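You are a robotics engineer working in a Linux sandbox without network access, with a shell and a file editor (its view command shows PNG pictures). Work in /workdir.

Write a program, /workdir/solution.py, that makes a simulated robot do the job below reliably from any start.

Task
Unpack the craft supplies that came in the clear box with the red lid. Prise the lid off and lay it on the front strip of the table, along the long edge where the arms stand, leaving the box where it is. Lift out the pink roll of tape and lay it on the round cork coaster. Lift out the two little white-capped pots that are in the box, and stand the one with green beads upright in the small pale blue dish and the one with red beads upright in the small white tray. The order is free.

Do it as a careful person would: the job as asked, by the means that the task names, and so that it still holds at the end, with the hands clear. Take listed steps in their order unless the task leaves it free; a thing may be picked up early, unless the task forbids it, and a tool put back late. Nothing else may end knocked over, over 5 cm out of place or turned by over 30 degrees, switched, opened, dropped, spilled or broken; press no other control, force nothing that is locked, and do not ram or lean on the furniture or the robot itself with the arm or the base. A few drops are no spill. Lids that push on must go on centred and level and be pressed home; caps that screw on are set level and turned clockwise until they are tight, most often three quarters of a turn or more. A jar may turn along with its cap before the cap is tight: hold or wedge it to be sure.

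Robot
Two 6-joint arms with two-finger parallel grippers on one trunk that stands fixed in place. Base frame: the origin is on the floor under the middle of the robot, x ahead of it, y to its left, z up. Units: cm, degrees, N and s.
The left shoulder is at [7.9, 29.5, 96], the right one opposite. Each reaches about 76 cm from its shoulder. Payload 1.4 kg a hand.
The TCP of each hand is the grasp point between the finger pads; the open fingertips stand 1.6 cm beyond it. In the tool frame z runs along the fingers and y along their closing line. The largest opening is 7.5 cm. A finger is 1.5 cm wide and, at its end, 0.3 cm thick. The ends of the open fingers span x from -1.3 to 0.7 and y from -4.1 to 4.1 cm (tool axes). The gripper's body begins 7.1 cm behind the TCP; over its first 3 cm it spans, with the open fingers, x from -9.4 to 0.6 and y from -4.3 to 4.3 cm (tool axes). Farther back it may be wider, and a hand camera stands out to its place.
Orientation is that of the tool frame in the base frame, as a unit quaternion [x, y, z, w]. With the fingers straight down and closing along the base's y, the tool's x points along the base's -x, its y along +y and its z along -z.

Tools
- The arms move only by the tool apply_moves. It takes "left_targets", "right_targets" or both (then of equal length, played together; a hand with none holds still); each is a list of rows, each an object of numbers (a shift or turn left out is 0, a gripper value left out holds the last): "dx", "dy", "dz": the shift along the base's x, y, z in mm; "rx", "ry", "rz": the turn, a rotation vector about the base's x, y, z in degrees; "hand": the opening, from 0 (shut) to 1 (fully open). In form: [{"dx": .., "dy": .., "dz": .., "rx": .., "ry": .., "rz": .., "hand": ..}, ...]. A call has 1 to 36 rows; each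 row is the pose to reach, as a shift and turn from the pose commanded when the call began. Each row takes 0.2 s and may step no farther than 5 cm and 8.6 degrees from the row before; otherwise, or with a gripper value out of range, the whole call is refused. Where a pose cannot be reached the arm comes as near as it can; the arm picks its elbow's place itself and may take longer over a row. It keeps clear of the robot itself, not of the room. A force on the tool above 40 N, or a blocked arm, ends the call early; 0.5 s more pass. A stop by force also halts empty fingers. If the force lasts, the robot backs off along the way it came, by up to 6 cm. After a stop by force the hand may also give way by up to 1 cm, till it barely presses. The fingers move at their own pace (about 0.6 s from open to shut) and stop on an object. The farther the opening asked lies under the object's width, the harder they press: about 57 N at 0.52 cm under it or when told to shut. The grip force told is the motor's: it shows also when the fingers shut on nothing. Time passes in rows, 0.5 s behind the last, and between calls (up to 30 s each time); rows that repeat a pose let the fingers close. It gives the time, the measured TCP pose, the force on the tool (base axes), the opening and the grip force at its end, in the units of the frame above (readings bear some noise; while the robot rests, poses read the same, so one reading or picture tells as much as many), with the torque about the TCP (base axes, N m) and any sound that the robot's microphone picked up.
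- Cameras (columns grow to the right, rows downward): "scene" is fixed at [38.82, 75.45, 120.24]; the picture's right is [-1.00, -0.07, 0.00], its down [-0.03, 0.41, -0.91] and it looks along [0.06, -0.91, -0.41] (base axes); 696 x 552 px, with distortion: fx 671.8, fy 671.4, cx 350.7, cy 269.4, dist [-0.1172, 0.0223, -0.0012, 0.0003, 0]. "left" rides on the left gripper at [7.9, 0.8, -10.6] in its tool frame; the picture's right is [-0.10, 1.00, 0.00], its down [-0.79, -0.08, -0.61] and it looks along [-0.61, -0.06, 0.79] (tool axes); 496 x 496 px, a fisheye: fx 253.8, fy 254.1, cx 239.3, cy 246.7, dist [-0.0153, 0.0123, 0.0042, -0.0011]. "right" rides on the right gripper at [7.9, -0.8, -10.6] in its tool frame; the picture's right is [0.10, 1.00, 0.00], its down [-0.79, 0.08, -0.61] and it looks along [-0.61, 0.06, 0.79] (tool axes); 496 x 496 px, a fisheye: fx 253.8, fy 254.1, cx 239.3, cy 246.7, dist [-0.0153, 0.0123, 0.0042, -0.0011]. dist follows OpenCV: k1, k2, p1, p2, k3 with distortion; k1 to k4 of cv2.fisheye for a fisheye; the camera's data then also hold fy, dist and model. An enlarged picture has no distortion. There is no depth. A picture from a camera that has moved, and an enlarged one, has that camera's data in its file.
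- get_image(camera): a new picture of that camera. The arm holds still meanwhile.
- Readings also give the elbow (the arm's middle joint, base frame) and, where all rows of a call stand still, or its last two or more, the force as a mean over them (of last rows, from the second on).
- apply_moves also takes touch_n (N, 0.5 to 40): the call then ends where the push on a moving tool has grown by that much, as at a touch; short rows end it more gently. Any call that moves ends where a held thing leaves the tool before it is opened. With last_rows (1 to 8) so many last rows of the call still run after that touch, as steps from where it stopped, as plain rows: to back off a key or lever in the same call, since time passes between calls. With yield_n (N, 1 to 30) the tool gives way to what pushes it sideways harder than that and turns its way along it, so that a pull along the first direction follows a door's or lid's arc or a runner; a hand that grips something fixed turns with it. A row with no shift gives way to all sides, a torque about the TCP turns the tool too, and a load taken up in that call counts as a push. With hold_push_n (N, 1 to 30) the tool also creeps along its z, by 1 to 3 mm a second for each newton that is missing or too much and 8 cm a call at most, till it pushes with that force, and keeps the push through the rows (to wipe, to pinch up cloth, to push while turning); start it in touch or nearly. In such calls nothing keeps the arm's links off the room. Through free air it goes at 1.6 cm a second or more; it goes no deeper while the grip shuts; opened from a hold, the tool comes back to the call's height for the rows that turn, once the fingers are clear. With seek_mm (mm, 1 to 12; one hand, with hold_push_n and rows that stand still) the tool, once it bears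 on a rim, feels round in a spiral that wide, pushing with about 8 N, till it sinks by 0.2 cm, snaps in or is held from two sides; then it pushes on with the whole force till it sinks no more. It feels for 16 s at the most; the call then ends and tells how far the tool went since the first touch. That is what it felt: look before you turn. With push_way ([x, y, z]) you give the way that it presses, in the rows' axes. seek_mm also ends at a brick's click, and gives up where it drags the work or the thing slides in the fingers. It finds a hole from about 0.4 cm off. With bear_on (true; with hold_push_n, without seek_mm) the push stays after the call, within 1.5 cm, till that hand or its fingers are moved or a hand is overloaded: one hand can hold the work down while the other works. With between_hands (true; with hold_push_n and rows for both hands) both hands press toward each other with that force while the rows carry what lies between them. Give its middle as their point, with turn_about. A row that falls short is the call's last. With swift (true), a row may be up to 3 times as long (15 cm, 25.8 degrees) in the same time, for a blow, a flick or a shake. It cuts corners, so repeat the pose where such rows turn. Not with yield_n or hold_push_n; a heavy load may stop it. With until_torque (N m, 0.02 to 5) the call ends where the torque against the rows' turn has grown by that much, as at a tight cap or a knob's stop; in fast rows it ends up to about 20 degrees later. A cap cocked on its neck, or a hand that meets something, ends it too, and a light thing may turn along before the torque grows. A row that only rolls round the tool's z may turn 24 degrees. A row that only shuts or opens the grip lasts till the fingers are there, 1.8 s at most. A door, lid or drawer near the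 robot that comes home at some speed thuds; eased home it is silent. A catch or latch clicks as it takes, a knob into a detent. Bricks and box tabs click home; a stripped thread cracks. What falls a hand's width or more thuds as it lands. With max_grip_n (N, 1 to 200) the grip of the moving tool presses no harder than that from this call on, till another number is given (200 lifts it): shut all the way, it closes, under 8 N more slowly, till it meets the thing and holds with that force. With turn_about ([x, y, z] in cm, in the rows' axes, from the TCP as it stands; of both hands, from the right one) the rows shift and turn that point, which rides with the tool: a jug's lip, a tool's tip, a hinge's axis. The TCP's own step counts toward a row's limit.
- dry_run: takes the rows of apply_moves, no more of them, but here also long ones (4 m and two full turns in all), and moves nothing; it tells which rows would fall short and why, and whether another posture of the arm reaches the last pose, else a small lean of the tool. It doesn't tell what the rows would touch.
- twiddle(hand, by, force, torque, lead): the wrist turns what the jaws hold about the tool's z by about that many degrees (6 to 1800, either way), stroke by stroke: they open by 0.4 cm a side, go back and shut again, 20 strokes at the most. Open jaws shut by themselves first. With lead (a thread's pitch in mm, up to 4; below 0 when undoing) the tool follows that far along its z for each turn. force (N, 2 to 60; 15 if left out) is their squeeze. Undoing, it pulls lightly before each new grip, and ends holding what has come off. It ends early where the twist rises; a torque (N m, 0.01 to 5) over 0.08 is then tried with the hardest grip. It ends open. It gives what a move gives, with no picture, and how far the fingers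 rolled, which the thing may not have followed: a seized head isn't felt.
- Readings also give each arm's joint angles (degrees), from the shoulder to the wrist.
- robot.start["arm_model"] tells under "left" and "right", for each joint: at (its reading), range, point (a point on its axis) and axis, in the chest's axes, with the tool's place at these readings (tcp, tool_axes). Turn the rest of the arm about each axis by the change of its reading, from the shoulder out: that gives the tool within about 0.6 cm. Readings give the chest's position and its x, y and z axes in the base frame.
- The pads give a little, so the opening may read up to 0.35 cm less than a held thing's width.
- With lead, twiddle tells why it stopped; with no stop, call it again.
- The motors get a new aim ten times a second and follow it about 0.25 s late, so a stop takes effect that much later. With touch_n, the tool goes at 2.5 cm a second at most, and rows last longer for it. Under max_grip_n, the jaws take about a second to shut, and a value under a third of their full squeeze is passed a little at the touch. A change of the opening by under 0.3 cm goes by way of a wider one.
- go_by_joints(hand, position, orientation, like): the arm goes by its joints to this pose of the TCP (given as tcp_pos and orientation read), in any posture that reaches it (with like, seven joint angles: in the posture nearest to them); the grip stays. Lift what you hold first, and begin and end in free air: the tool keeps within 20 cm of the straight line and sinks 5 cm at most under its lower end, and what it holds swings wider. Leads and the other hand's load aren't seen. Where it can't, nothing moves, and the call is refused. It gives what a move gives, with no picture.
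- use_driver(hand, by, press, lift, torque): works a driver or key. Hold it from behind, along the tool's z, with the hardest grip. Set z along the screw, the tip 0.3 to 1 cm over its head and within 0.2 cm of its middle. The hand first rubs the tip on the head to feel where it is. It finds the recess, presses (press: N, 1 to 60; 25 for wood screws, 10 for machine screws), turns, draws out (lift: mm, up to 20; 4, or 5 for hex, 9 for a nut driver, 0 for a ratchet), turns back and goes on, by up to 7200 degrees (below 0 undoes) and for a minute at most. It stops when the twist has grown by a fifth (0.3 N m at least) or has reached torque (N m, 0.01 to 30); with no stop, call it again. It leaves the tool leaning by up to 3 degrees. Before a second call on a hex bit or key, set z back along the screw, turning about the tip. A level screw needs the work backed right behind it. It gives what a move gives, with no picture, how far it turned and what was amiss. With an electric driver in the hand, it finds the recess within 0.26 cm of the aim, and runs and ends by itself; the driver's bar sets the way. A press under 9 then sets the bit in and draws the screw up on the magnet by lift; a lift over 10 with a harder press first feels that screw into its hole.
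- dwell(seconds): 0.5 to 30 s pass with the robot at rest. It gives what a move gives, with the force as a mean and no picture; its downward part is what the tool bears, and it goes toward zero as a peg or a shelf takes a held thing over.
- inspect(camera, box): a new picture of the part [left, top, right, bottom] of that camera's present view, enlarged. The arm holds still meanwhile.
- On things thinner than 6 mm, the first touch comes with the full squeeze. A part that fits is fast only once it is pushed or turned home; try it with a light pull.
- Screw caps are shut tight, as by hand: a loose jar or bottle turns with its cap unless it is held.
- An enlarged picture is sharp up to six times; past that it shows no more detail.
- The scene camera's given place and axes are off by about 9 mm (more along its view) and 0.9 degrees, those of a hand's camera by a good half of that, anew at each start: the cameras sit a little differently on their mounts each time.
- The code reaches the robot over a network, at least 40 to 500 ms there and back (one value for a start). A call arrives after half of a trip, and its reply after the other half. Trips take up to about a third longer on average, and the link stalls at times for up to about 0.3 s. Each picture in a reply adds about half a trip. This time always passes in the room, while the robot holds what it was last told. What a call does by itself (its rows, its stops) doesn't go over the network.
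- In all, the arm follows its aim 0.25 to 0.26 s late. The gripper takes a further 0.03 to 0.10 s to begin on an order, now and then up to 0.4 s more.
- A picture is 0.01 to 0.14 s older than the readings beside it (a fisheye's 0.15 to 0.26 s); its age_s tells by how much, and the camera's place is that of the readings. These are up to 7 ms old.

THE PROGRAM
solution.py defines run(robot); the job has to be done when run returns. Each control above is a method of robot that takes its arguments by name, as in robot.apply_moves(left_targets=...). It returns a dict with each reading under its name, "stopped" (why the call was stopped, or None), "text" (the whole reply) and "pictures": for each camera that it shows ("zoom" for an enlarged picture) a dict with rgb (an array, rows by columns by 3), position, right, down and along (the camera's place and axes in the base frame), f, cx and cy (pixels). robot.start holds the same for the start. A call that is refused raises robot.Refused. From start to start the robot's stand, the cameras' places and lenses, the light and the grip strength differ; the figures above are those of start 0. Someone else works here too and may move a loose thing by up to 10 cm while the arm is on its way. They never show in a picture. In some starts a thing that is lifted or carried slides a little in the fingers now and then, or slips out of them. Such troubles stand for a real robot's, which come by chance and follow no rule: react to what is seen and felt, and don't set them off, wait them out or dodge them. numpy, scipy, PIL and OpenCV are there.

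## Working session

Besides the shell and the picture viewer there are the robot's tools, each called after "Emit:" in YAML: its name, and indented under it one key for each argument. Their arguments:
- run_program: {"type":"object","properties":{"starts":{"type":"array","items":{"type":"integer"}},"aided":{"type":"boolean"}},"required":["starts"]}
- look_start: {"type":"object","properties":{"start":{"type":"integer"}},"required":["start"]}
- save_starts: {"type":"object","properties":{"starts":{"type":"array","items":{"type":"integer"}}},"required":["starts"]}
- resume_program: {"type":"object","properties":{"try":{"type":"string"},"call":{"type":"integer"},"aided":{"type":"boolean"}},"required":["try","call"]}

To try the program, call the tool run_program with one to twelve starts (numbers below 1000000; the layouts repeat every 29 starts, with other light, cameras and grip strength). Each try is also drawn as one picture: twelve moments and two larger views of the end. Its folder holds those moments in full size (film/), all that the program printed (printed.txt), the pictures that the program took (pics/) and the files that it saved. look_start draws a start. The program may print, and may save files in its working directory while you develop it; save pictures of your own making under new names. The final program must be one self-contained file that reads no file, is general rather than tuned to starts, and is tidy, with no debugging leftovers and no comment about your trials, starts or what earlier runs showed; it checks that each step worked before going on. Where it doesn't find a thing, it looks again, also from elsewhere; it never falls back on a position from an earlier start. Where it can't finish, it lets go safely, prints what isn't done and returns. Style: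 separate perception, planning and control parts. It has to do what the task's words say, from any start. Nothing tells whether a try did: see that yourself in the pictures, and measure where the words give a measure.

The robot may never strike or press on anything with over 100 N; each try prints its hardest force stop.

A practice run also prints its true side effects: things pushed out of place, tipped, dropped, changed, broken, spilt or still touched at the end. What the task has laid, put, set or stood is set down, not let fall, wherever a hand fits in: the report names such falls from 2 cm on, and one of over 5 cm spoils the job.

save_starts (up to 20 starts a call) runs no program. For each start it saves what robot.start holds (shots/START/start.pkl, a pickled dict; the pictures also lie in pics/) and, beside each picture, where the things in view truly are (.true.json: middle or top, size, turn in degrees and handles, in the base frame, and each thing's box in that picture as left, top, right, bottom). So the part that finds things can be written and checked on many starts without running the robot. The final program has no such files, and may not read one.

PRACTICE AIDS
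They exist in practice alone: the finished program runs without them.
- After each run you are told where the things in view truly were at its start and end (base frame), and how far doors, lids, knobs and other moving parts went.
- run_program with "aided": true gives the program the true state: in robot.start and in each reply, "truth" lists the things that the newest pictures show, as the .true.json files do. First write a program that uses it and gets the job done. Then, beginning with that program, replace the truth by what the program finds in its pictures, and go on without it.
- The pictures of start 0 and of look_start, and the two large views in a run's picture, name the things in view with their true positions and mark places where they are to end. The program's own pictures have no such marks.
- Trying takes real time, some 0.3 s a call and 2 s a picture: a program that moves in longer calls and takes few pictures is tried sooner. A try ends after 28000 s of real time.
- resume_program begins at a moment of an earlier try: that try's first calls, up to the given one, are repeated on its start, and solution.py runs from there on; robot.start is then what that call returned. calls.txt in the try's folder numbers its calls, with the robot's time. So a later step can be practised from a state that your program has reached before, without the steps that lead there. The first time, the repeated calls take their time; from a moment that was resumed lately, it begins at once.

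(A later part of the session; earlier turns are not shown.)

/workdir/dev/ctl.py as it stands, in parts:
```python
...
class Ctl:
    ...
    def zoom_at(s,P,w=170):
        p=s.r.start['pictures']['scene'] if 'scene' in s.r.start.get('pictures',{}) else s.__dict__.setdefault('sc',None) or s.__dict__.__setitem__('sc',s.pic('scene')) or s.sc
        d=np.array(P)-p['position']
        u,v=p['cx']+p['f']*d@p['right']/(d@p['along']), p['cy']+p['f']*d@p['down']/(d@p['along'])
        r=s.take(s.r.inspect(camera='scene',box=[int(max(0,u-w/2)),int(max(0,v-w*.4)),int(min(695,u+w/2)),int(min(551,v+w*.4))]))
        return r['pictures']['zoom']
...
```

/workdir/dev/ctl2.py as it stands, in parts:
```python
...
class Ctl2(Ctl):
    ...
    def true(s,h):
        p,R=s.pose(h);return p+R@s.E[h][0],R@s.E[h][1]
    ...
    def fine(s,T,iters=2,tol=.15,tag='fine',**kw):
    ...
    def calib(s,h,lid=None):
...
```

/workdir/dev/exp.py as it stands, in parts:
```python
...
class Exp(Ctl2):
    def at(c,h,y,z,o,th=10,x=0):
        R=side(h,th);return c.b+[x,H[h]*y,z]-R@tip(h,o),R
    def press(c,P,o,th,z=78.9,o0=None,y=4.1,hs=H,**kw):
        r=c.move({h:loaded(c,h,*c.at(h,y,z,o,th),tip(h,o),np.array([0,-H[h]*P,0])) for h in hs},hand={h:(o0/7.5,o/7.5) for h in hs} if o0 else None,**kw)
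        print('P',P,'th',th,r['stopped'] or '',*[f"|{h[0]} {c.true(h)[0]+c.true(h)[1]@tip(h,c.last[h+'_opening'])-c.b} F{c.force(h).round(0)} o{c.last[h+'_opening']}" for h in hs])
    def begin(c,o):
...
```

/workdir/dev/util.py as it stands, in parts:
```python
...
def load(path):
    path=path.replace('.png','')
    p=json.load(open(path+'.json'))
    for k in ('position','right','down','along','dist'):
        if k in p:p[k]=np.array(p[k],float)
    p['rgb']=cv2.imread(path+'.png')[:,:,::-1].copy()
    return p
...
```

Emit:
run_program:
  starts: [21]
  aided: true

```text
start 21: the program ran to its end; ended at 47 s after 42 calls; force stops 0; side effects: kit box was pushed out of place; picture: runs/011_start21/film.png
truly, at the start (base frame, cm): food box middle [41.0, -3.0, 77.0], turned 0.0 degrees; roll of washi tape middle [36.5, -3.0, 75.1], turned -90.0 degrees; round cork coaster middle [53.0, -15.0, 74.2], turned -90.0 degrees; pot of green drills middle [41.2, -3.0, 76.6], turned -90.0 degrees; small glazed dish middle [55.2, -2.8, 74.8], turned -90.0 degrees; pot of red drills middle [45.8, -3.0, 76.6], turned -90.0 degrees; white drill tray middle [57.0, 8.5, 74.5], turned -96.0 degrees; lid middle [41.0, -3.0, 79.9], turned 0.0 degrees; pink drill pen middle [52.0, 7.5, 74.6], turned -87.0 degrees; lid of the clear wax pot middle [54.8, 19.0, 75.4], turned -90.0 degrees; piece of pink wax middle [54.8, 19.0, 74.8], turned -40.0 degrees; clear wax pot middle [54.8, 19.0, 74.7], turned -90.0 degrees; lid of the clear wax pot middle [56.5, 23.5, 75.4], turned -90.0 degrees; piece of pink wax middle [56.5, 23.5, 74.8], turned -65.0 degrees; clear wax pot middle [56.5, 23.5, 74.7], turned -90.0 degrees; blue drill pen middle [53.5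, -35.0, 74.6], turned -102.0 degrees
truly, at the end (base frame, cm): food box middle [36.0, -25.1, 77.0], turned -15.0 degrees; roll of washi tape middle [31.5, -24.0, 75.1], turned -104.0 degrees; round cork coaster middle [53.0, -15.0, 74.2], turned -90.0 degrees; pot of green drills middle [36.1, -25.3, 76.6], turned -104.0 degrees; small glazed dish middle [55.2, -2.8, 74.8], turned -90.0 degrees; pot of red drills middle [40.7, -26.4, 76.6], turned -105.0 degrees; white drill tray middle [57.0, 8.5, 74.5], turned -96.0 degrees; lid middle [36.0, -25.1, 79.9], turned -15.0 degrees; blue drill pen middle [53.5, -35.0, 74.6], turned -102.0 degrees; multi-placer of the blue drill pen middle [52.2, -40.9, 74.4], turned -102.0 degrees; red flat-backed gem middle [53.7, -44.3, 74.4], turned -90.0 degrees; green flat-backed gem middle [55.6, -44.6, 74.4], turned -90.0 degrees; blue flat-backed gem middle [54.1, -47.0, 74.4], turned -90.0 degrees; multi-placer of the pink drill pen middle [52.3, 1.5, 74.4], turned -87.0 degrees; green drill tray middle [55.0, -47.0, 74.5], turned -82.0 degrees; purple flat-backed gem middle [56.0, -47.3, 74.4], turned -90.0 degrees
truly, parts that move: upper arm of the tweezers turns from 0 (shut) to 3 (open) degrees: -0 at the start, -0 to -0 on the way, -0 at the end
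P 10 th 10  |r [ 0.23 -4.16 78.87] F[ -5. -11.   2.] o4.62 |l [ 0.1   4.14 79.01] F[-1. 12.  2.] o4.62
P 10 th 22  |r [ 0.22 -3.98 78.91] F[ 0. -8. -1.] o4.62 |l [ 0.19  3.97 78.92] F[-0.  9. -1.] o4.62
P 10 th 34  |r [ 0.27 -3.91 78.73] F[ 4. -8. -4.] o4.62 |l [ 0.46  3.79 78.84] F[ 0.  8. -1.] o4.62
   TRUTH [('food box', [41.1, -3.0, 77.0], -1.0, 0), ('lid', [41.1, -3.0, 79.9], -1.0, 0)]
P 0 th 34  |r [-0.05 -4.24 78.62] F[-1.  0. -1.] o4.59 |l [ 0.37  4.1  78.67] F[-1.  1. -0.] o4.59
P 8 th 40  |r [-0.13 -5.   80.07] F[ 1. -7.  1.] o0.0 |l [ 0.07  4.96 80.25] F[-3.  8.  1.] o0.0
   TRUTH [('food box', [41.1, -3.1, 77.0], -1.0, 0), ('lid', [41.1, -3.1, 79.9], -1.0, 0)]
P 8 th 40  |r [-0.18 -5.04 80.11] F[ 2. -6. -3.] o0.0 |l [-0.06  4.89 80.34] F[ 0.  6. -3.] o0.0
   TRUTH [('food box', [40.9, -3.2, 77.0], 0.0, 0), ('lid', [40.9, -3.2, 79.9], 0.0, 0)]
P 8 th 40  |r [-0.43 -5.04 81.7 ] F[-3. -6. -3.] o0.0 |l [-0.24  4.91 81.98] F[ 1.  5. -2.] o0.0
   TRUTH [('food box', [40.7, -3.2, 78.6], 0.0, 1), ('lid', [40.7, -3.2, 81.6], 0.0, 1)]
P 8 th 45  |r [-2.1  -4.53 82.86] F[-5. -2. -1.] o0.0 |l [ 1.96  4.37 84.99] F[-3. 10.  1.] o0.0
   TRUTH [('food box', [36.9, -24.5, 80.6], -26.0, 9), ('lid', [36.9, -25.0, 83.5], -26.0, 9)]
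P 8 th 45  |r [-2.01 -4.19 77.63] F[-4. -4.  6.] o0.0 |l [ 2.13  3.73 78.86] F[2. 6. 2.] o0.0
   TRUTH [('food box', [36.8, -24.8, 77.0], -24.0, 0), ('lid', [36.8, -24.8, 79.9], -24.0, 0)]
P 8 th 45  |r [-1.5  -4.04 74.96] F[-2. -3.  2.] o0.0 |l [ 1.17  3.31 76.71] F[ 2.  2. -1.] o0.0
   TRUTH [('food box', [36.0, -25.1, 77.0], -15.0, 0), ('lid', [36.0, -25.1, 79.9], -15.0, 0)]
P 0 th 45  |r [-0.38 -5.69 74.95] F[ 0.  1. -1.] o0.0 |l [-0.17  5.76 74.92] F[ 5. -6. -2.] o0.0
   TRUTH [('food box', [36.0, -25.1, 77.0], -15.0, 0), ('lid', [36.0, -25.1, 79.9], -15.0, 0)]
P 0 th 45  |r [-0.24 -7.68 87.54] F[ 1.  0. -2.] o0.0 |l [-0.23  8.17 86.84] F[-1. -0. -3.] o0.0
   TRUTH [('food box', [36.0, -25.1, 77.0], -15.0, 0), ('lid', [36.0, -25.1, 79.9], -15.0, 0)]
```

```bash
cd /workdir; ls; ls dev runs; cat solution.py; echo ------; cat dev/exp.py; echo ------; cat dev/ctl.py; echo ------; cat dev/ctl2.py
```

```text
dev
mont.py
pics
runs
shots
solution.py
start0
dev:
__pycache__
ctl.py
ctl2.py
exp.py
kin.py
last.sh
mont.py
util.py
vis.py

runs:
003_start0
003_start14
004_start14
005_start1
005_start14
006_start14
007_start21
008_start21
009_start21
010_start21
011_start21
import sys;sys.path.insert(0,'/workdir/dev')
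from exp import *
def run(robot):
    c=Exp(robot,False);o=4.6;c.begin(o);at=c.at;press=c.press
    press(10,o,10,n=6)
    for th in (22,34):
        press(10,o,th,n=8)
    c.pic('right');c.tr()
    press(0,o,34,n=6,y=4.2)
    c.fine({h:at(h,6.5,79,o,34) for h in H},step=.5,iters=1)
    c.fine({h:at(h,7,81,0,40) for h in H},hand={h:0 for h in H},iters=1)
    for h in H:c.calib(h,np.array(c.truth['lid']['centre']))
    c.b=np.array(c.truth['lid']['centre'])*[1,1,0]
    c.fine({h:at(h,5.6,79.9,0,40) for h in H},step=.5)
    press(8,0,40,z=79.9,y=5.1,n=6);c.pic('right');c.tr()
    for z in (81,83):
        press(8,0,40,z=z,y=5.1,n=6);c.pic('right');c.tr()
    c.zoom_at(c.b+[0,0,78],170)
    c.b+=[-4,-22,0]
    press(8,0,45,z=83,y=5.1,n=16);c.pic('right');c.tr()
    press(8,0,45,z=76,y=5.1,n=10);c.pic('right');c.tr()
    press(8,0,45,z=74.2,y=5.1,n=6);c.pic('right');c.tr()
    press(0,0,45,z=75.2,y=6,n=6);c.pic('right');c.tr()
    press(0,0,45,z=88,y=8,n=6);c.pic('left');c.pic('scene');c.tr()
------
from ctl2 import *
H={'right':-1,'left':1}
tip=lambda h,o:np.array([-.3,H[h]*o/2,1.6])
class Exp(Ctl2):
    def at(c,h,y,z,o,th=10,x=0):
        R=side(h,th);return c.b+[x,H[h]*y,z]-R@tip(h,o),R
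    def press(c,P,o,th,z=78.9,o0=None,y=4.1,hs=H,**kw):
        r=c.move({h:loaded(c,h,*c.at(h,y,z,o,th),tip(h,o),np.array([0,-H[h]*P,0])) for h in hs},hand={h:(o0/7.5,o/7.5) for h in hs} if o0 else None,**kw)
        print('P',P,'th',th,r['stopped'] or '',*[f"|{h[0]} {c.true(h)[0]+c.true(h)[1]@tip(h,c.last[h+'_opening'])-c.b} F{c.force(h).round(0)} o{c.last[h+'_opening']}" for h in hs])
    def begin(c,o):
        c.b=np.array(c.truth['food box']['centre'])*[1,1,0];at=c.at
        c.fine({h:at(h,10,88,o) for h in H},hand={h:o/7.5 for h in H},iters=1)
        c.fine({h:at(h,8,83,o) for h in H},iters=1)
        for h in H:c.calib(h)
        c.fine({h:at(h,6.5,81,o) for h in H})
        for h in H:c.calib(h)
        c.fine({h:at(h,5.6,78.5,o) for h in H})
        c.fine({h:at(h,4.5,78.5,o) for h in H},step=.4)
        c.fine({h:at(h,4.3,79.0,o) for h in H},step=.4)
------
import numpy as np, pickle
from scipy.spatial.transform import Rotation as Rot
np.set_printoptions(precision=2,suppress=True,linewidth=200)
DOWN=np.diag([-1.,1,-1])
def rot(ax,deg):return Rot.from_euler(ax,deg,degrees=True).as_matrix()
def rv(R):return np.degrees(Rot.from_matrix(R).as_rotvec())
def vr(v):return Rot.from_rotvec(np.radians(v)).as_matrix()
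class Ctl:
    def __init__(s,robot,verbose=True):
        s.r=robot;s.last=dict(robot.start);s.v=verbose
        s.cmd={h:s.pose(h) for h in ('left','right')}
        s.truth={}
        s.take(robot.start);s.log=[]
    def take(s,r):
        s.last.update({k:v for k,v in r.items() if k!='pictures'})
        for t in r.get('truth',[]) or []: s.truth[t['name']]=t
        return r
    def pose(s,h):
        return np.array(s.last[h+'_tcp_pos'],float),Rot.from_quat(s.last[h+'_orientation']).as_matrix()
    def force(s,h):return np.array(s.last[h+'_ft_force'])
    def show(s,h,tag=''):
        p,R=s.pose(h);c,C=s.cmd[h]
        print(f"{s.last['time']:.1f} {tag} {h[0]} p{p} e{p-c} eR{rv(R@C.T).round(1)} F{s.force(h).round(1)} T{np.array(s.last[h+'_torque'])} o{s.last[h+'_opening']} g{s.last[h+'_grip_force']}",s.last['stopped'] or '')
    def move(s,T,hand=None,step=3.0,astep=7.,hold=0,tag='',n=None,**kw):
        hand=hand or {}
        T=dict(T)
        for h in hand:T.setdefault(h,s.cmd[h])
        T={h:(np.array(p,float),s.cmd[h][1] if R is None else R) for h,(p,R) in T.items()}
        N=n or max(1,max(int(np.ceil(max(np.linalg.norm(p-s.cmd[h][0])/step,np.linalg.norm(rv(R@s.cmd[h][1].T))/astep))) for h,(p,R) in T.items()))
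        if N+hold>36:
            mid={h:((p+s.cmd[h][0])/2,vr(rv(R@s.cmd[h][1].T)/2)@s.cmd[h][1]) for h,(p,R) in T.items()}
            r=s.move(mid,hand,step,astep,0,tag,**kw)
            return r if r['stopped'] else s.move(T,hand,step,astep,hold,tag,**kw)
        a={}
        for h,(p,R) in T.items():
            d=(p-s.cmd[h][0])*10;w=rv(R@s.cmd[h][1].T);rows=[]
            for k in range(1,N+hold+1):
                f=min(1,k/N);row=dict(zip(('dx','dy','dz','rx','ry','rz'),map(float,np.r_[d*f,w*f])))
                if h in hand:
                    v=hand[h]
                    row['hand']=float(v[0]+(v[1]-v[0])*f if isinstance(v,tuple) else v)
                rows.append(row)
            a[h+'_targets']=rows
        r=s.take(s.r.apply_moves(**a,**kw))
        for h in T:
            s.cmd[h]=s.pose(h) if r['stopped'] else T[h]
            if s.v:s.show(h,tag)
            s.log.append(dict(h=h,tag=tag,cmd=s.cmd[h],pose=s.pose(h),q=s.last[h+'_joint angles'],F=s.force(h),T=s.last[h+'_torque'],t=s.last['time']))
        ex=[l for l in r['text'].split('\n') if not l.startswith(('left_','right_','time','chest','left joints allow','right joints allow'))]
        if ex:print('   TXT',ex)
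        if r.get('pictures'):print('   pics',list(r['pictures']))
        return r
    def goto(s,T,iters=2,tol=0.15,**kw):
        T={h:(np.array(p,float),R) for h,(p,R) in T.items()}
        r=s.move(T,**kw)
        for i in range(iters):
            if r['stopped']:break
            E={h:(p-s.pose(h)[0],rv(R@s.pose(h)[1].T)) for h,(p,R) in T.items()}
            if all(np.linalg.norm(e)<tol and np.linalg.norm(w)<1 for e,w in E.values()):break
            r=s.move({h:(s.cmd[h][0]+e,vr(w)@s.cmd[h][1]) for h,(e,w) in E.items()},hold=1,tag='corr')
        return r
    def rel(s,D,**kw):
        return s.move({h:(s.cmd[h][0]+np.array(d,float),None) for h,d in D.items()},**kw)
    def pic(s,cam):
        r=s.take(s.r.get_image(camera=cam));return r['pictures'][cam]
    def zoom_at(s,P,w=170):
        p=s.r.start['pictures']['scene'] if 'scene' in s.r.start.get('pictures',{}) else s.__dict__.setdefault('sc',None) or s.__dict__.__setitem__('sc',s.pic('scene')) or s.sc
        d=np.array(P)-p['position']
        u,v=p['cx']+p['f']*d@p['right']/(d@p['along']), p['cy']+p['f']*d@p['down']/(d@p['along'])
        r=s.take(s.r.inspect(camera='scene',box=[int(max(0,u-w/2)),int(max(0,v-w*.4)),int(min(695,u+w/2)),int(min(551,v+w*.4))]))
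        return r['pictures']['zoom']
    def tr(s,*names):
        print('   TRUTH',[(n,s.truth[n]['centre'],s.truth[n]['yaw'],s.truth[n]['tilt']) for n in names or ('food box','lid') if n in s.truth])
------
from ctl import *
import vis
from vis import View,fit_lid
class Kin:
    def __init__(s,m,chest=(0,0,96)):
        s.i=[0,1,3,4,5,6]
        s.at=np.array(m['at'])[s.i];s.rng=np.array(m['range'])[s.i]
        s.pt=np.array(m['point'])[s.i]+chest;s.ax=np.array(m['axis'])[s.i]
        s.ax/=np.linalg.norm(s.ax,axis=1)[:,None]
        s.tcp=np.array(m['tcp'])+chest;s.R=Rot.from_matrix(np.array(m['tool_axes']).T).as_matrix()
    def fkj(s,q):
        R=np.eye(3);t=np.zeros(3);pts=[];axs=[]
        Qs=Rot.from_rotvec(s.ax*np.radians(q-s.at)[:,None]).as_matrix()
        for k in range(6):
            pts.append(R@s.pt[k]+t);axs.append(R@s.ax[k])
            t=t+R@(s.pt[k]-Qs[k]@s.pt[k]);R=R@Qs[k]
        p=R@s.tcp+t;axs=np.array(axs)
        return p,R@s.R,np.vstack([np.cross(axs,p-np.array(pts)).T,axs.T])
    def fk(s,q):return s.fkj(q)[:2]
    def ik(s,p,R,q):
        q=np.array(q,float);W=np.r_[1,1,1,10,10,10.]
        for _ in range(40):
            a,b,J=s.fkj(q);e=np.r_[p-a,np.radians(rv(R@b.T))]*W
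            if np.linalg.norm(e)<1e-3:break
            J=J*W[:,None];d=np.degrees(np.linalg.solve(J.T@J+.05*np.eye(6),J.T@e))
            q=np.clip(q+d*min(1,15/np.abs(d).max()),s.rng[:,0],s.rng[:,1])
        return q,np.linalg.norm(e)
BAND=np.array([.2,.62,.4,.3,.4,.25])
class Ctl2(Ctl):
    def __init__(s,robot,verbose=True,model=None):
        super().__init__(robot,verbose)
        am=robot.start.get('arm_model') or pickle.load(open('/workdir/shots/0/start.pkl','rb'))['arm_model']
        s.K={h:Kin(am[h]) for h in ('left','right')};s.bias={h:np.zeros(6) for h in s.K}
        s.E={h:(np.zeros(3),np.eye(3)) for h in s.K}
    def q(s,h,pose=None):
        return s.K[h].ik(*(pose or s.pose(h)),np.array(s.last[h+'_joint angles'])[s.K[h].i])[0]
    def true(s,h):
        p,R=s.pose(h);return p+R@s.E[h][0],R@s.E[h][1]
    def toread(s,h,p,R):
        R=R@s.E[h][1].T;return p-R@s.E[h][0],R
    def fine(s,T,iters=2,tol=.15,tag='fine',**kw):
        T={h:s.toread(h,np.array(p,float),R) for h,(p,R) in T.items()}
        v=s.v;s.v=False
        for it in range(iters):
            C={};S={}
            for h in T:
                qm=s.q(h);qt,e=s.K[h].ik(*T[h],qm)
                if e>.1:print('  IK miss',h,e,qt)
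                S[h]=(qm,np.clip((qt-qm)/.15,-1,1))
                C[h]=s.K[h].fk(np.clip(qt+s.bias[h]+BAND*S[h][1],s.K[h].rng[:,0]+.3,s.K[h].rng[:,1]-.3))
            r=s.move(C,tag=tag,**kw);kw.pop('hand',None)
            if r['stopped']:break
            for h in T:
                qm=s.q(h);d=qm-S[h][0];lag=s.q(h,s.cmd[h])-qm
                moved=np.abs(d)>.25
                s.bias[h]=np.where(moved,.4*s.bias[h]+.6*(lag-BAND*np.sign(d)),np.clip(s.bias[h],lag-BAND*1.2,lag+BAND*1.2))
            if all(np.linalg.norm(T[h][0]-s.pose(h)[0])<tol for h in T):break
        s.v=v
        if v:
            for h in T:print(f"{s.last['time']:.1f} {tag} {h[0]} it{it} true{s.true(h)[0]} err{s.pose(h)[0]-T[h][0]} {rv(s.pose(h)[1]@T[h][1].T).round(1)} F{s.force(h).round(1)}",r['stopped'] or '')
        return r
    def calib(s,h,lid=None):
        lid=np.array(s.truth['lid']['centre'])*[1,1,0]+[0,0,79.95] if lid is None else lid
        L=rot('z',s.truth['lid']['yaw'])
        v=View(s.pic(h));p,R=s.pose(h);pt,Rt=s.true(h)
        A=R@Rt.T
        pl,Rl,e,_=fit_lid(v,p+A@(lid-pt),A@L)
        Rt=L@Rl.T@R;pt=lid+L@Rl.T@(p-pl)
        s.E[h]=(R.T@(pt-p),R.T@Rt)
        if s.v:print('   calib',h,'dp',pt-p,'dR',rv(Rt@R.T).round(1),'res %.2f'%e,'true',pt)
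def side(h,pitch):return rot('x',(1 if h=='right' else -1)*(90-pitch))@DOWN
KP=np.array([75,75,75,10,30,10.])
def loaded(c,h,p,R,pt,F):
    p,R=c.toread(h,p,R);k=c.K[h];q,e=k.ik(p,R,c.q(h));J=k.fkj(q)[2];J[:3]/=100
    if e>.1:print('IK miss',h,e,q)
    tau=J.T@np.r_[F,np.cross(R@pt/100,F)]
    return k.fk(np.clip(q+c.bias[h]+np.degrees(tau/KP),k.rng[:,0]+.3,k.rng[:,1]-.3))
```

```bash
cd /workdir; cat dev/vis.py; echo -----; cat dev/util.py; echo ----; cat dev/kin.py; cat mont.py; cat dev/last.sh
```

```text
import cv2, numpy as np
from scipy.spatial.transform import Rotation as Rot
from scipy.optimize import least_squares
from scipy.ndimage import map_coordinates, gaussian_filter1d
def vr(v):return Rot.from_rotvec(np.radians(v)).as_matrix()
def rv(R):return np.degrees(Rot.from_matrix(R).as_rotvec())
def unit(v):
    v=np.asarray(v,float);return v/np.linalg.norm(v,axis=-1,keepdims=True)
class View:
    def __init__(s,p):
        s.rgb=np.asarray(p['rgb']);s.p=np.array(p['position'],float)
        s.R=Rot.from_matrix(np.array([p['right'],p['down'],p['along']]).T).as_matrix()
        s.K=np.array([[p['f'],0,p['cx']],[0,p.get('fy',p['f']),p['cy']],[0,0,1.]])
        s.fish=p.get('model')=='fisheye';s.dist=np.array(p.get('dist',np.zeros(5)),float)
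    def project(s,P):
        c=(np.atleast_2d(P)-s.p)@s.R
        if s.fish:
            r=np.hypot(c[:,0],c[:,1])+1e-12;t=np.arctan2(r,c[:,2])
            xy=c[:,:2]*(t*np.polyval(np.r_[s.dist[::-1],1],t*t)/r)[:,None]
            return xy*np.diag(s.K)[:2]+s.K[:2,2]
        return cv2.projectPoints(c,np.zeros(3),np.zeros(3),s.K,s.dist)[0][:,0]
    def rays(s,uv):
        uv=np.atleast_2d(np.asarray(uv,float))
        if s.fish:
            xy=(uv-s.K[:2,2])/np.diag(s.K)[:2];d=np.linalg.norm(xy,axis=1)+1e-12;t=d.copy()
            for _ in range(6):t=d/np.polyval(np.r_[s.dist[::-1],1],t*t)
            c=np.c_[xy*(np.sin(t)/d)[:,None],np.cos(t)]
        else:
            c=unit(np.c_[cv2.undistortPoints(uv[:,None],s.K,s.dist)[:,0],np.ones(len(uv))])
        return c@s.R.T
    def on_plane(s,uv,z):
        d=s.rays(uv);return s.p+d*((z-s.p[2])/d[:,2])[:,None]
def rrect(a,b,r,z,n=8):
    out=[]
    for k,(sx,sy) in enumerate([(1,1),(-1,1),(-1,-1),(1,-1)]):
        t=np.linspace(0,np.pi/2,n)+k*np.pi/2
        out.append(np.c_[sx*(a-r)+r*np.cos(t),sy*(b-r)+r*np.sin(t),np.full(n,z)])
    return np.vstack(out)
def redness(rgb):
    f=cv2.GaussianBlur(rgb.astype(np.float32),(0,0),0.7)
    return (f[...,0]-f[...,1]-np.abs(f[...,1]-f[...,2]))/(f.sum(2)+30)
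def sample(img,uv):
    uv=np.asarray(uv,np.float32);sh=uv.shape[:-1]
    return cv2.remap(img.astype(np.float32),uv.reshape(-1,1,2) if uv.ndim==2 else uv,None,cv2.INTER_LINEAR,borderMode=cv2.BORDER_REPLICATE).reshape(*sh,-1)
def outline(rgb,mask,n=250,reach=3.):
    cs,_=cv2.findContours(mask.astype(np.uint8),cv2.RETR_EXTERNAL,cv2.CHAIN_APPROX_NONE)
    P=[];N=[]
    for c in cs:
        if len(c)<20:continue
        c=gaussian_filter1d(c[:,0].astype(float),1.5,axis=0,mode='wrap')
        t=np.roll(c,-2,0)-np.roll(c,2,0)+1e-9
        P.append(c);N.append(unit(np.c_[-t[:,1],t[:,0]]))
    P=np.vstack(P);N=np.vstack(N);k=max(1,len(P)//n);P=P[::k];N=N[::k]
    s=np.linspace(-reach,reach,25)
    prof=sample(rgb,P[:,None]+N[:,None]*s[None,:,None])
    a=prof[:,:3].mean(1);b=prof[:,-3:].mean(1);d=b-a
    w=np.clip(((prof-a[:,None])*d[:,None]).sum(2)/((d*d).sum(1)+1e-6)[:,None],0,1)
    off=reach*(1-2*w.mean(1))*25/24
    return P+N*off[:,None],a,b
G=np.array([8.48,4.9,2.95,-0.83,0.73,0.13,0.83,2.5,-1.74,8.62,0.38])
def lid_parts(g=G):
    a,b,r,z0,z1,ins,z2,tw,tz0,tx,tz1=g
    body=np.vstack([rrect(a,b,r,z0),rrect(a,b,r,z1),rrect(a-ins,b-ins,r-ins,z2)])
    return [body]+[np.array([[s*x,y,z] for x in (tx,tx-.25) for y in (-tw,tw) for z in (tz0,tz1)]) for s in (1,-1)]
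def hull_dist(pts,uv):
    h=uv[cv2.convexHull(uv.astype(np.float32),returnPoints=False)[:,0]]
    e=np.roll(h,-1,0)-h;n=unit(np.c_[e[:,1],-e[:,0]]+1e-12)
    return (pts@n.T-(h*n).sum(1)).max(1)
class Sil:
    def __init__(s,view,uv):
        s.v=view;d=view.rays(uv);z=unit(d.mean(0));x=unit(np.cross(view.R[:,1],z))
        s.B=np.c_[x,np.cross(z,x),z];c=d@s.B;s.pts=c[:,:2]/c[:,2:];s.w=c[:,2]**1.5*view.K[0,0]
    def res(s,parts,p,R):
        o=[]
        for q in parts:
            c=(q@R.T+p-s.v.p)@s.B;o.append(hull_dist(s.pts,c[:,:2]/np.maximum(c[:,2:],.5)))
        return np.min(o,0)*s.w
def lid_edges(v,near=None,thr=0.13):
    m=(redness(v.rgb)>thr).astype(np.uint8)
    n,lab,st,_=cv2.connectedComponentsWithStats(m)
    k=1+np.argmax(st[1:,4])
    uv,a,b=outline(v.rgb,lab==k)
    ok=(b.sum(1)>a.sum(1)*0.95)&((b[:,0]-b[:,1])/(b.sum(1)+30)<.08)
    return uv[ok]
def fit_lid(v,p0,R0=np.eye(3),sp=2.,sr=4.,uv=None):
    uv=lid_edges(v) if uv is None else uv
    S=Sil(v,uv);parts=lid_parts()
    def f(x):return np.r_[S.res(parts,p0+x[:3],vr(x[3:])@R0),x[:3]/sp,x[3:]/sr]
    x=np.zeros(6)
    for sc,ls in ((5,'soft_l1'),(.7,'cauchy')):
        r=least_squares(f,x,loss=ls,f_scale=sc,x_scale=[1,1,1,5,5,5],diff_step=None);x=r.x
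    return p0+x[:3],vr(x[3:])@R0,np.median(abs(r.fun[:-6])),r
def drawlid(v,p,R,uv=None,k=2):
    im=cv2.resize((255*(v.rgb[:,:,::-1]/255.)**.75).astype(np.uint8),None,fx=k,fy=k,interpolation=cv2.INTER_CUBIC)
    for z in (G[3],G[4]):
        q=rrect(G[0],G[1],G[2],z);q=np.vstack([np.linspace(a,b,6) for a,b in zip(q,np.roll(q,-1,0))])
        cv2.polylines(im,[np.round(((v.project(q@R.T+p)+.5)*k-.5)*16).astype(np.int32)],True,(0,255,0),1,cv2.LINE_AA,4)
    if uv is not None:
        for u in uv:cv2.circle(im,tuple(np.round(((u+.5)*k-.5)*16).astype(int)),16,(255,0,0),-1,cv2.LINE_AA,4)
    return im
-----
import json,cv2,numpy as np,pickle
from scipy.spatial.transform import Rotation as Rot
def load(path):
    path=path.replace('.png','')
    p=json.load(open(path+'.json'))
    for k in ('position','right','down','along','dist'):
        if k in p:p[k]=np.array(p[k],float)
    p['rgb']=cv2.imread(path+'.png')[:,:,::-1].copy()
    return p
def camR(p):
    R=np.array([p['right'],p['down'],p['along']]).T
    u,_,v=np.linalg.svd(R);return u@v
def projc(p,c):
    c=np.atleast_2d(c)
    fy=p.get('fy',p['f'])
    m=p.get('model')
    if m=='fisheye':
        r=np.hypot(c[:,0],c[:,1])+1e-12;th=np.arctan2(r,c[:,2]);k=p['dist']
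        td=th*(1+k[0]*th**2+k[1]*th**4+k[2]*th**6+k[3]*th**8)
        x=c[:,0]/r*td;y=c[:,1]/r*td
    else:
        x=c[:,0]/c[:,2];y=c[:,1]/c[:,2]
        if m=='radial':
            k1,k2,p1,p2,k3=p['dist'];r2=x*x+y*y;s=1+k1*r2+k2*r2**2+k3*r2**3
            x,y=x*s+2*p1*x*y+p2*(r2+2*x*x),y*s+p1*(r2+2*y*y)+2*p2*x*y
    return np.c_[p['cx']+p['f']*x,p['cy']+fy*y]
def proj(p,P):
    return projc(p,(np.atleast_2d(P)-p['position'])@camR(p))
def rrect(a,b,r,z,n=12):
    out=[]
    for k,(sx,sy) in enumerate([(1,1),(-1,1),(-1,-1),(1,-1)]):
        t=np.linspace(0,np.pi/2,n)+k*np.pi/2
        out.append(np.c_[sx*(a-r)+r*np.cos(t),sy*(b-r)+r*np.sin(t),np.full(n,z)])
    return np.vstack(out)
def draw(im,uv,col,closed=True):
    cv2.polylines(im,[np.round(uv*16).astype(np.int32)],closed,col,1,cv2.LINE_AA,4)
----
import numpy as np,pickle
from scipy.spatial.transform import Rotation as Rot
from scipy.optimize import least_squares
class Kin:
    def __init__(s,m,chest=(0,0,96)):
        s.i=[0,1,3,4,5,6]
        s.at=np.array(m['at'])[s.i];s.rng=np.array(m['range'])[s.i]
        s.pt=np.array(m['point'])[s.i]+chest;s.ax=np.array(m['axis'])[s.i]
        s.ax/=np.linalg.norm(s.ax,axis=1)[:,None]
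        s.tcp=np.array(m['tcp'])+chest;s.R=Rot.from_matrix(np.array(m['tool_axes']).T).as_matrix()
    def fk(s,q,full=False):
        R=np.eye(3);t=np.zeros(3);pts=[];axs=[]
        for k in range(6):
            pts.append(R@s.pt[k]+t);axs.append(R@s.ax[k])
            Q=Rot.from_rotvec(s.ax[k]*np.radians(q[k]-s.at[k])).as_matrix()
            t=t+R@(s.pt[k]-Q@s.pt[k]);R=R@Q
        if full:return R@s.tcp+t,R@s.R,np.array(pts),np.array(axs)
        return R@s.tcp+t,R@s.R
    def ik(s,p,R,q0=None):
        def f(q):
            a,b=s.fk(q);return np.r_[a-p,10*Rot.from_matrix(b@R.T).as_rotvec()]
        r=least_squares(f,np.clip(s.at if q0 is None else q0,s.rng[:,0]+.1,s.rng[:,1]-.1),bounds=(s.rng[:,0],s.rng[:,1]))
        return r.x,np.linalg.norm(r.fun)
DOWN=np.diag([-1.,1,-1])
def rot(ax,deg):return Rot.from_euler(ax,deg,degrees=True).as_matrix()
d0=pickle.load(open('/workdir/shots/0/start.pkl','rb'))
K={h:Kin(d0['arm_model'][h]) for h in ('left','right')}
import sys,cv2,numpy as np
def mont(files,out,cols=3,scale=1.0,gamma=1.0):
    ims=[cv2.imread(f) if isinstance(f,str) else f for f in files]
    ims=[cv2.resize(i,None,fx=scale,fy=scale,interpolation=cv2.INTER_AREA if scale<1 else cv2.INTER_CUBIC) for i in ims]
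    h=max(i.shape[0] for i in ims);w=max(i.shape[1] for i in ims)
    rows=(len(ims)+cols-1)//cols
    M=np.zeros((rows*h,min(cols,len(ims))*w,3),np.uint8)
    for k,i in enumerate(ims):
        if gamma!=1: i=(255*(i/255.)**gamma).astype(np.uint8)
        i=i.copy()
        if isinstance(files[k],str): cv2.putText(i,'/'.join(files[k].split('/')[-3::2]),(3,12),0,0.4,(0,255,255),1)
        M[k//cols*h:k//cols*h+i.shape[0],k%cols*w:k%cols*w+i.shape[1]]=i
    cv2.imwrite(out,M)
if __name__=='__main__':
    mont(sys.argv[5:],sys.argv[1],int(sys.argv[2]),float(sys.argv[3]),float(sys.argv[4]))
ls -dt /workdir/runs/* | head -1
```

View /workdir/start0/pics/000_scene.png

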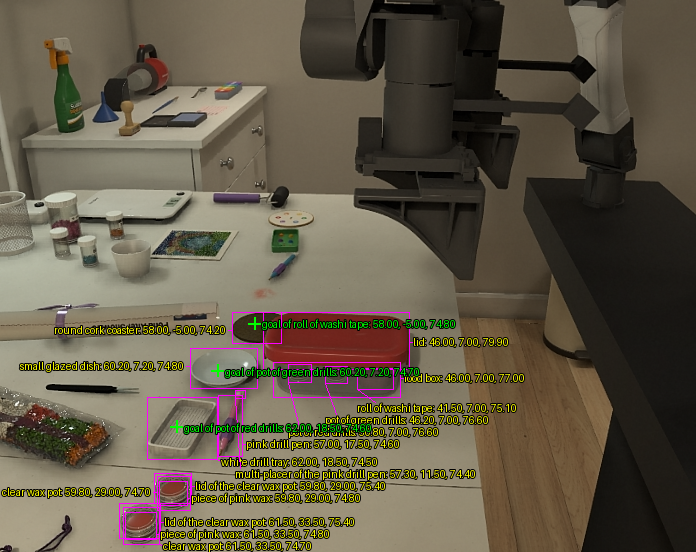

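```bash
cd /workdir; ls shots/0 shots/0/pics runs/011_start21 runs/011_start21/*/ | head -80; python3 -c "
import json
d=json.load(open('shots/0/pics/000_scene.true.json'))
print(type(d)); 
for t in (d if isinstance(d,list) else d['things']): print(t)
" | cut -c1-260; cat runs/011_start21/calls.txt | cut -c1-100
```

```text
runs/011_start21:
calls.txt
film
film.png
pics
printed.txt
solution.py

runs/011_start21/film/:
00_0s.png
01_5s.png
02_11s.png
03_11s.png
04_17s.png
05_23s.png
06_29s.png
07_38s.png
08_44s.png
09_44s.png
10_47s.png
11_47s.png

runs/011_start21/pics/:
000_left.json
000_left.png
000_right.json
000_right.png
000_scene.json
000_scene.png
003_right.json
003_right.png
004_left.json
004_left.png
007_right.json
007_right.png
008_left.json
008_left.png
020_right.json
020_right.png
025_right.json
025_right.png
026_left.json
026_left.png
031_right.json
031_right.png
033_right.json
033_right.png
035_right.json
035_right.png
036_zoom.json
036_zoom.png
039_right.json
039_right.png
041_right.json
041_right.png
043_right.json
043_right.png
046_right.json
046_right.png
048_left.json
048_left.png
049_scene.json
049_scene.png

shots/0:
pics
start.pkl

shots/0/pics:
000_left.json
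000_left.png
000_left.true.json
000_right.json
000_right.png
000_right.true.json
000_scene.json
000_scene.png
000_scene.true.json
<class 'dict'>
{'name': 'food box', 'centre': [46.0, 7.0, 77.0], 'size': [16.2, 9.0, 6.1], 'yaw': 0.0, 'tilt': 0, 'foot_top_z': [74.0, 80.1], 'box': [273, 362, 400, 397]}
{'name': 'roll of washi tape', 'centre': [41.5, 7.0, 75.1], 'size': [4.4, 4.2, 1.5], 'yaw': -90.0, 'tilt': 0, 'foot_top_z': [74.4, 75.9], 'box': [357, 368, 393, 389]}
{'name': 'round cork coaster', 'centre': [58.0, -5.0, 74.2], 'size': [8.2, 8.2, 0.5], 'yaw': -90.0, 'tilt': 0, 'foot_top_z': [74.0, 74.5], 'box': [232, 312, 281, 343]}
{'name': 'pot of green drills', 'centre': [46.2, 7.0, 76.6], 'size': [2.7, 2.7, 4.5], 'yaw': -90.0, 'tilt': 0, 'foot_top_z': [74.4, 78.9], 'box': [325, 366, 347, 383]}
{'name': 'small glazed dish', 'centre': [60.2, 7.2, 74.8], 'size': [8.2, 8.0, 1.6], 'yaw': -90.0, 'tilt': 0, 'foot_top_z': [74.0, 75.6], 'box': [190, 348, 257, 388]}
{'name': 'pot of red drills', 'centre': [50.8, 7.0, 76.6], 'size': [2.7, 2.7, 4.5], 'yaw': -90.0, 'tilt': 0, 'foot_top_z': [74.4, 78.9], 'box': [288, 364, 311, 382]}
{'name': 'white drill tray', 'centre': [62.0, 18.5, 74.5], 'size': [8.8, 4.8, 1.1], 'yaw': -96.0, 'tilt': 0, 'foot_top_z': [74.0, 75.1], 'box': [147, 397, 217, 459]}
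{'name': 'lid', 'centre': [46.0, 7.0, 79.9], 'size': [17.0, 9.8, 1.7], 'yaw': 0.0, 'tilt': 0, 'foot_top_z': [79.1, 80.8], 'box': [263, 312, 409, 369]}
{'name': 'pink drill pen', 'centre': [57.0, 17.5, 74.6], 'size': [11.4, 1.4, 1.2], 'yaw': -87.0, 'tilt': 2, 'foot_top_z': [73.8, 75.4], 'box': [218, 395, 242, 456]}
{'name': 'multi-placer of the pink drill pen', 'centre': [57.3, 11.5, 74.4], 'size': [1.6, 1.0, 0.8], 'yaw': -87.0, 'tilt': 2, 'foot_top_z': [74.0, 74.8], 'box': [235, 390, 245, 398]}
{'name': 'lid of the clear wax pot', 'centre': [59.8, 29.0, 75.4], 'size': [3.4, 3.4, 0.8], 'yaw': -90.0, 'tilt': 0, 'foot_top_z': [75.0, 75.8], 'box': [154, 473, 191, 503]}
{'name': 'piece of pink wax', 'centre': [59.8, 29.0, 74.8], 'size': [2.6, 2.6, 0.7], 'yaw': -40.0, 'tilt': 0, 'foot_top_z': [74.4, 75.1], 'box': [159, 481, 187, 505]}
{'name': 'clear wax pot', 'centre': [59.8, 29.0, 74.7], 'size': [3.0, 3.0, 1.5], 'yaw': -90.0, 'tilt': 0, 'foot_top_z': [74.0, 75.5], 'box': [157, 476, 190, 510]}
{'name': 'lid of the clear wax pot', 'centre': [61.5, 33.5, 75.4], 'size': [3.4, 3.4, 0.8], 'yaw': -90.0, 'tilt': 0, 'foot_top_z': [75.0, 75.8], 'box': [119, 503, 160, 538]}
{'name': 'piece of pink wax', 'centre': [61.5, 33.5, 74.8], 'size': [2.6, 2.6, 0.7], 'yaw': -65.0, 'tilt': 0, 'foot_top_z': [74.4, 75.1], 'box': [125, 512, 156, 539]}
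{'name': 'clear wax pot', 'centre': [61.5, 33.5, 74.7], 'size': [3.0, 3.0, 1.5], 'yaw': -90.0, 'tilt': 0, 'foot_top_z': [74.0, 75.5], 'box': [123, 507, 159, 544]}
1 3.0 s apply_moves
2 4.0 s apply_moves
3 4.1 s get_image
4 4.4 s get_image
5 5.5 s apply_moves
6 5.6 s get_image
7 5.8 s get_image
8 7.0 s apply_moves
9 7.8 s apply_moves
10 9.3 s apply_moves
11 10.7 s apply_moves
12 12.0 s apply_moves
13 13.1 s apply_moves
14 14.9 s apply_moves
15 17.1 s apply_moves
16 19.3 s apply_moves
17 19.4 s get_image
18 21.3 s apply_moves
19 23.0 s apply_moves
20 24.3 s apply_moves
21 24.4 s get_image
22 24.8 s get_image
23 26.7 s apply_moves
24 27.5 s apply_moves
25 29.4 s apply_moves
26 29.5 s get_image
27 31.4 s apply_moves
28 31.5 s get_image
29 33.4 s apply_moves
30 33.5 s get_image
31 33.6 s inspect
32 37.5 s apply_moves
33 37.6 s get_image
34 40.3 s apply_moves
35 40.4 s get_image
36 42.3 s apply_moves
37 42.4 s get_image
38 44.4 s apply_moves
39 44.5 s get_image
40 46.4 s apply_moves
41 46.5 s get_image
42 46.6 s get_image
```

```bash
cd /workdir; cat > solution.py <<'E'
import sys;sys.path.insert(0,'/workdir/dev')
from exp import *
def run(robot):
    c=Exp(robot,False);o=4.6;c.begin(o);at=c.at;press=c.press
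    press(23,o,10,n=6)
    for th in (22,34,42):
        press(23,o,th,n=8)
        if 'pop' in c.last['text']:break
    c.pic('right');c.tr()
    press(0,o,th,n=6,y=4.2)
    c.fine({h:at(h,6.5,79,o,th) for h in H},step=.5,iters=1)
    c.fine({h:at(h,7,81,0,40) for h in H},hand={h:0 for h in H},iters=1)
    c.pic('right');c.tr()
    for h in H:c.calib(h,np.array(c.truth['lid']['centre']))
    c.b=np.array(c.truth['lid']['centre'])*[1,1,0]
    c.fine({h:at(h,5.6,80.1,0,40) for h in H},step=.5)
    press(6,0,40,z=80.1,y=5.1,n=6);c.pic('right');c.tr()
    for z in (81,82,83):
        press(6,0,40,z=z,y=5.1,n=6);c.pic('right');c.tr()
    c.zoom_at(c.b+[0,0,78],170)
E
```

```text
(no output)
```

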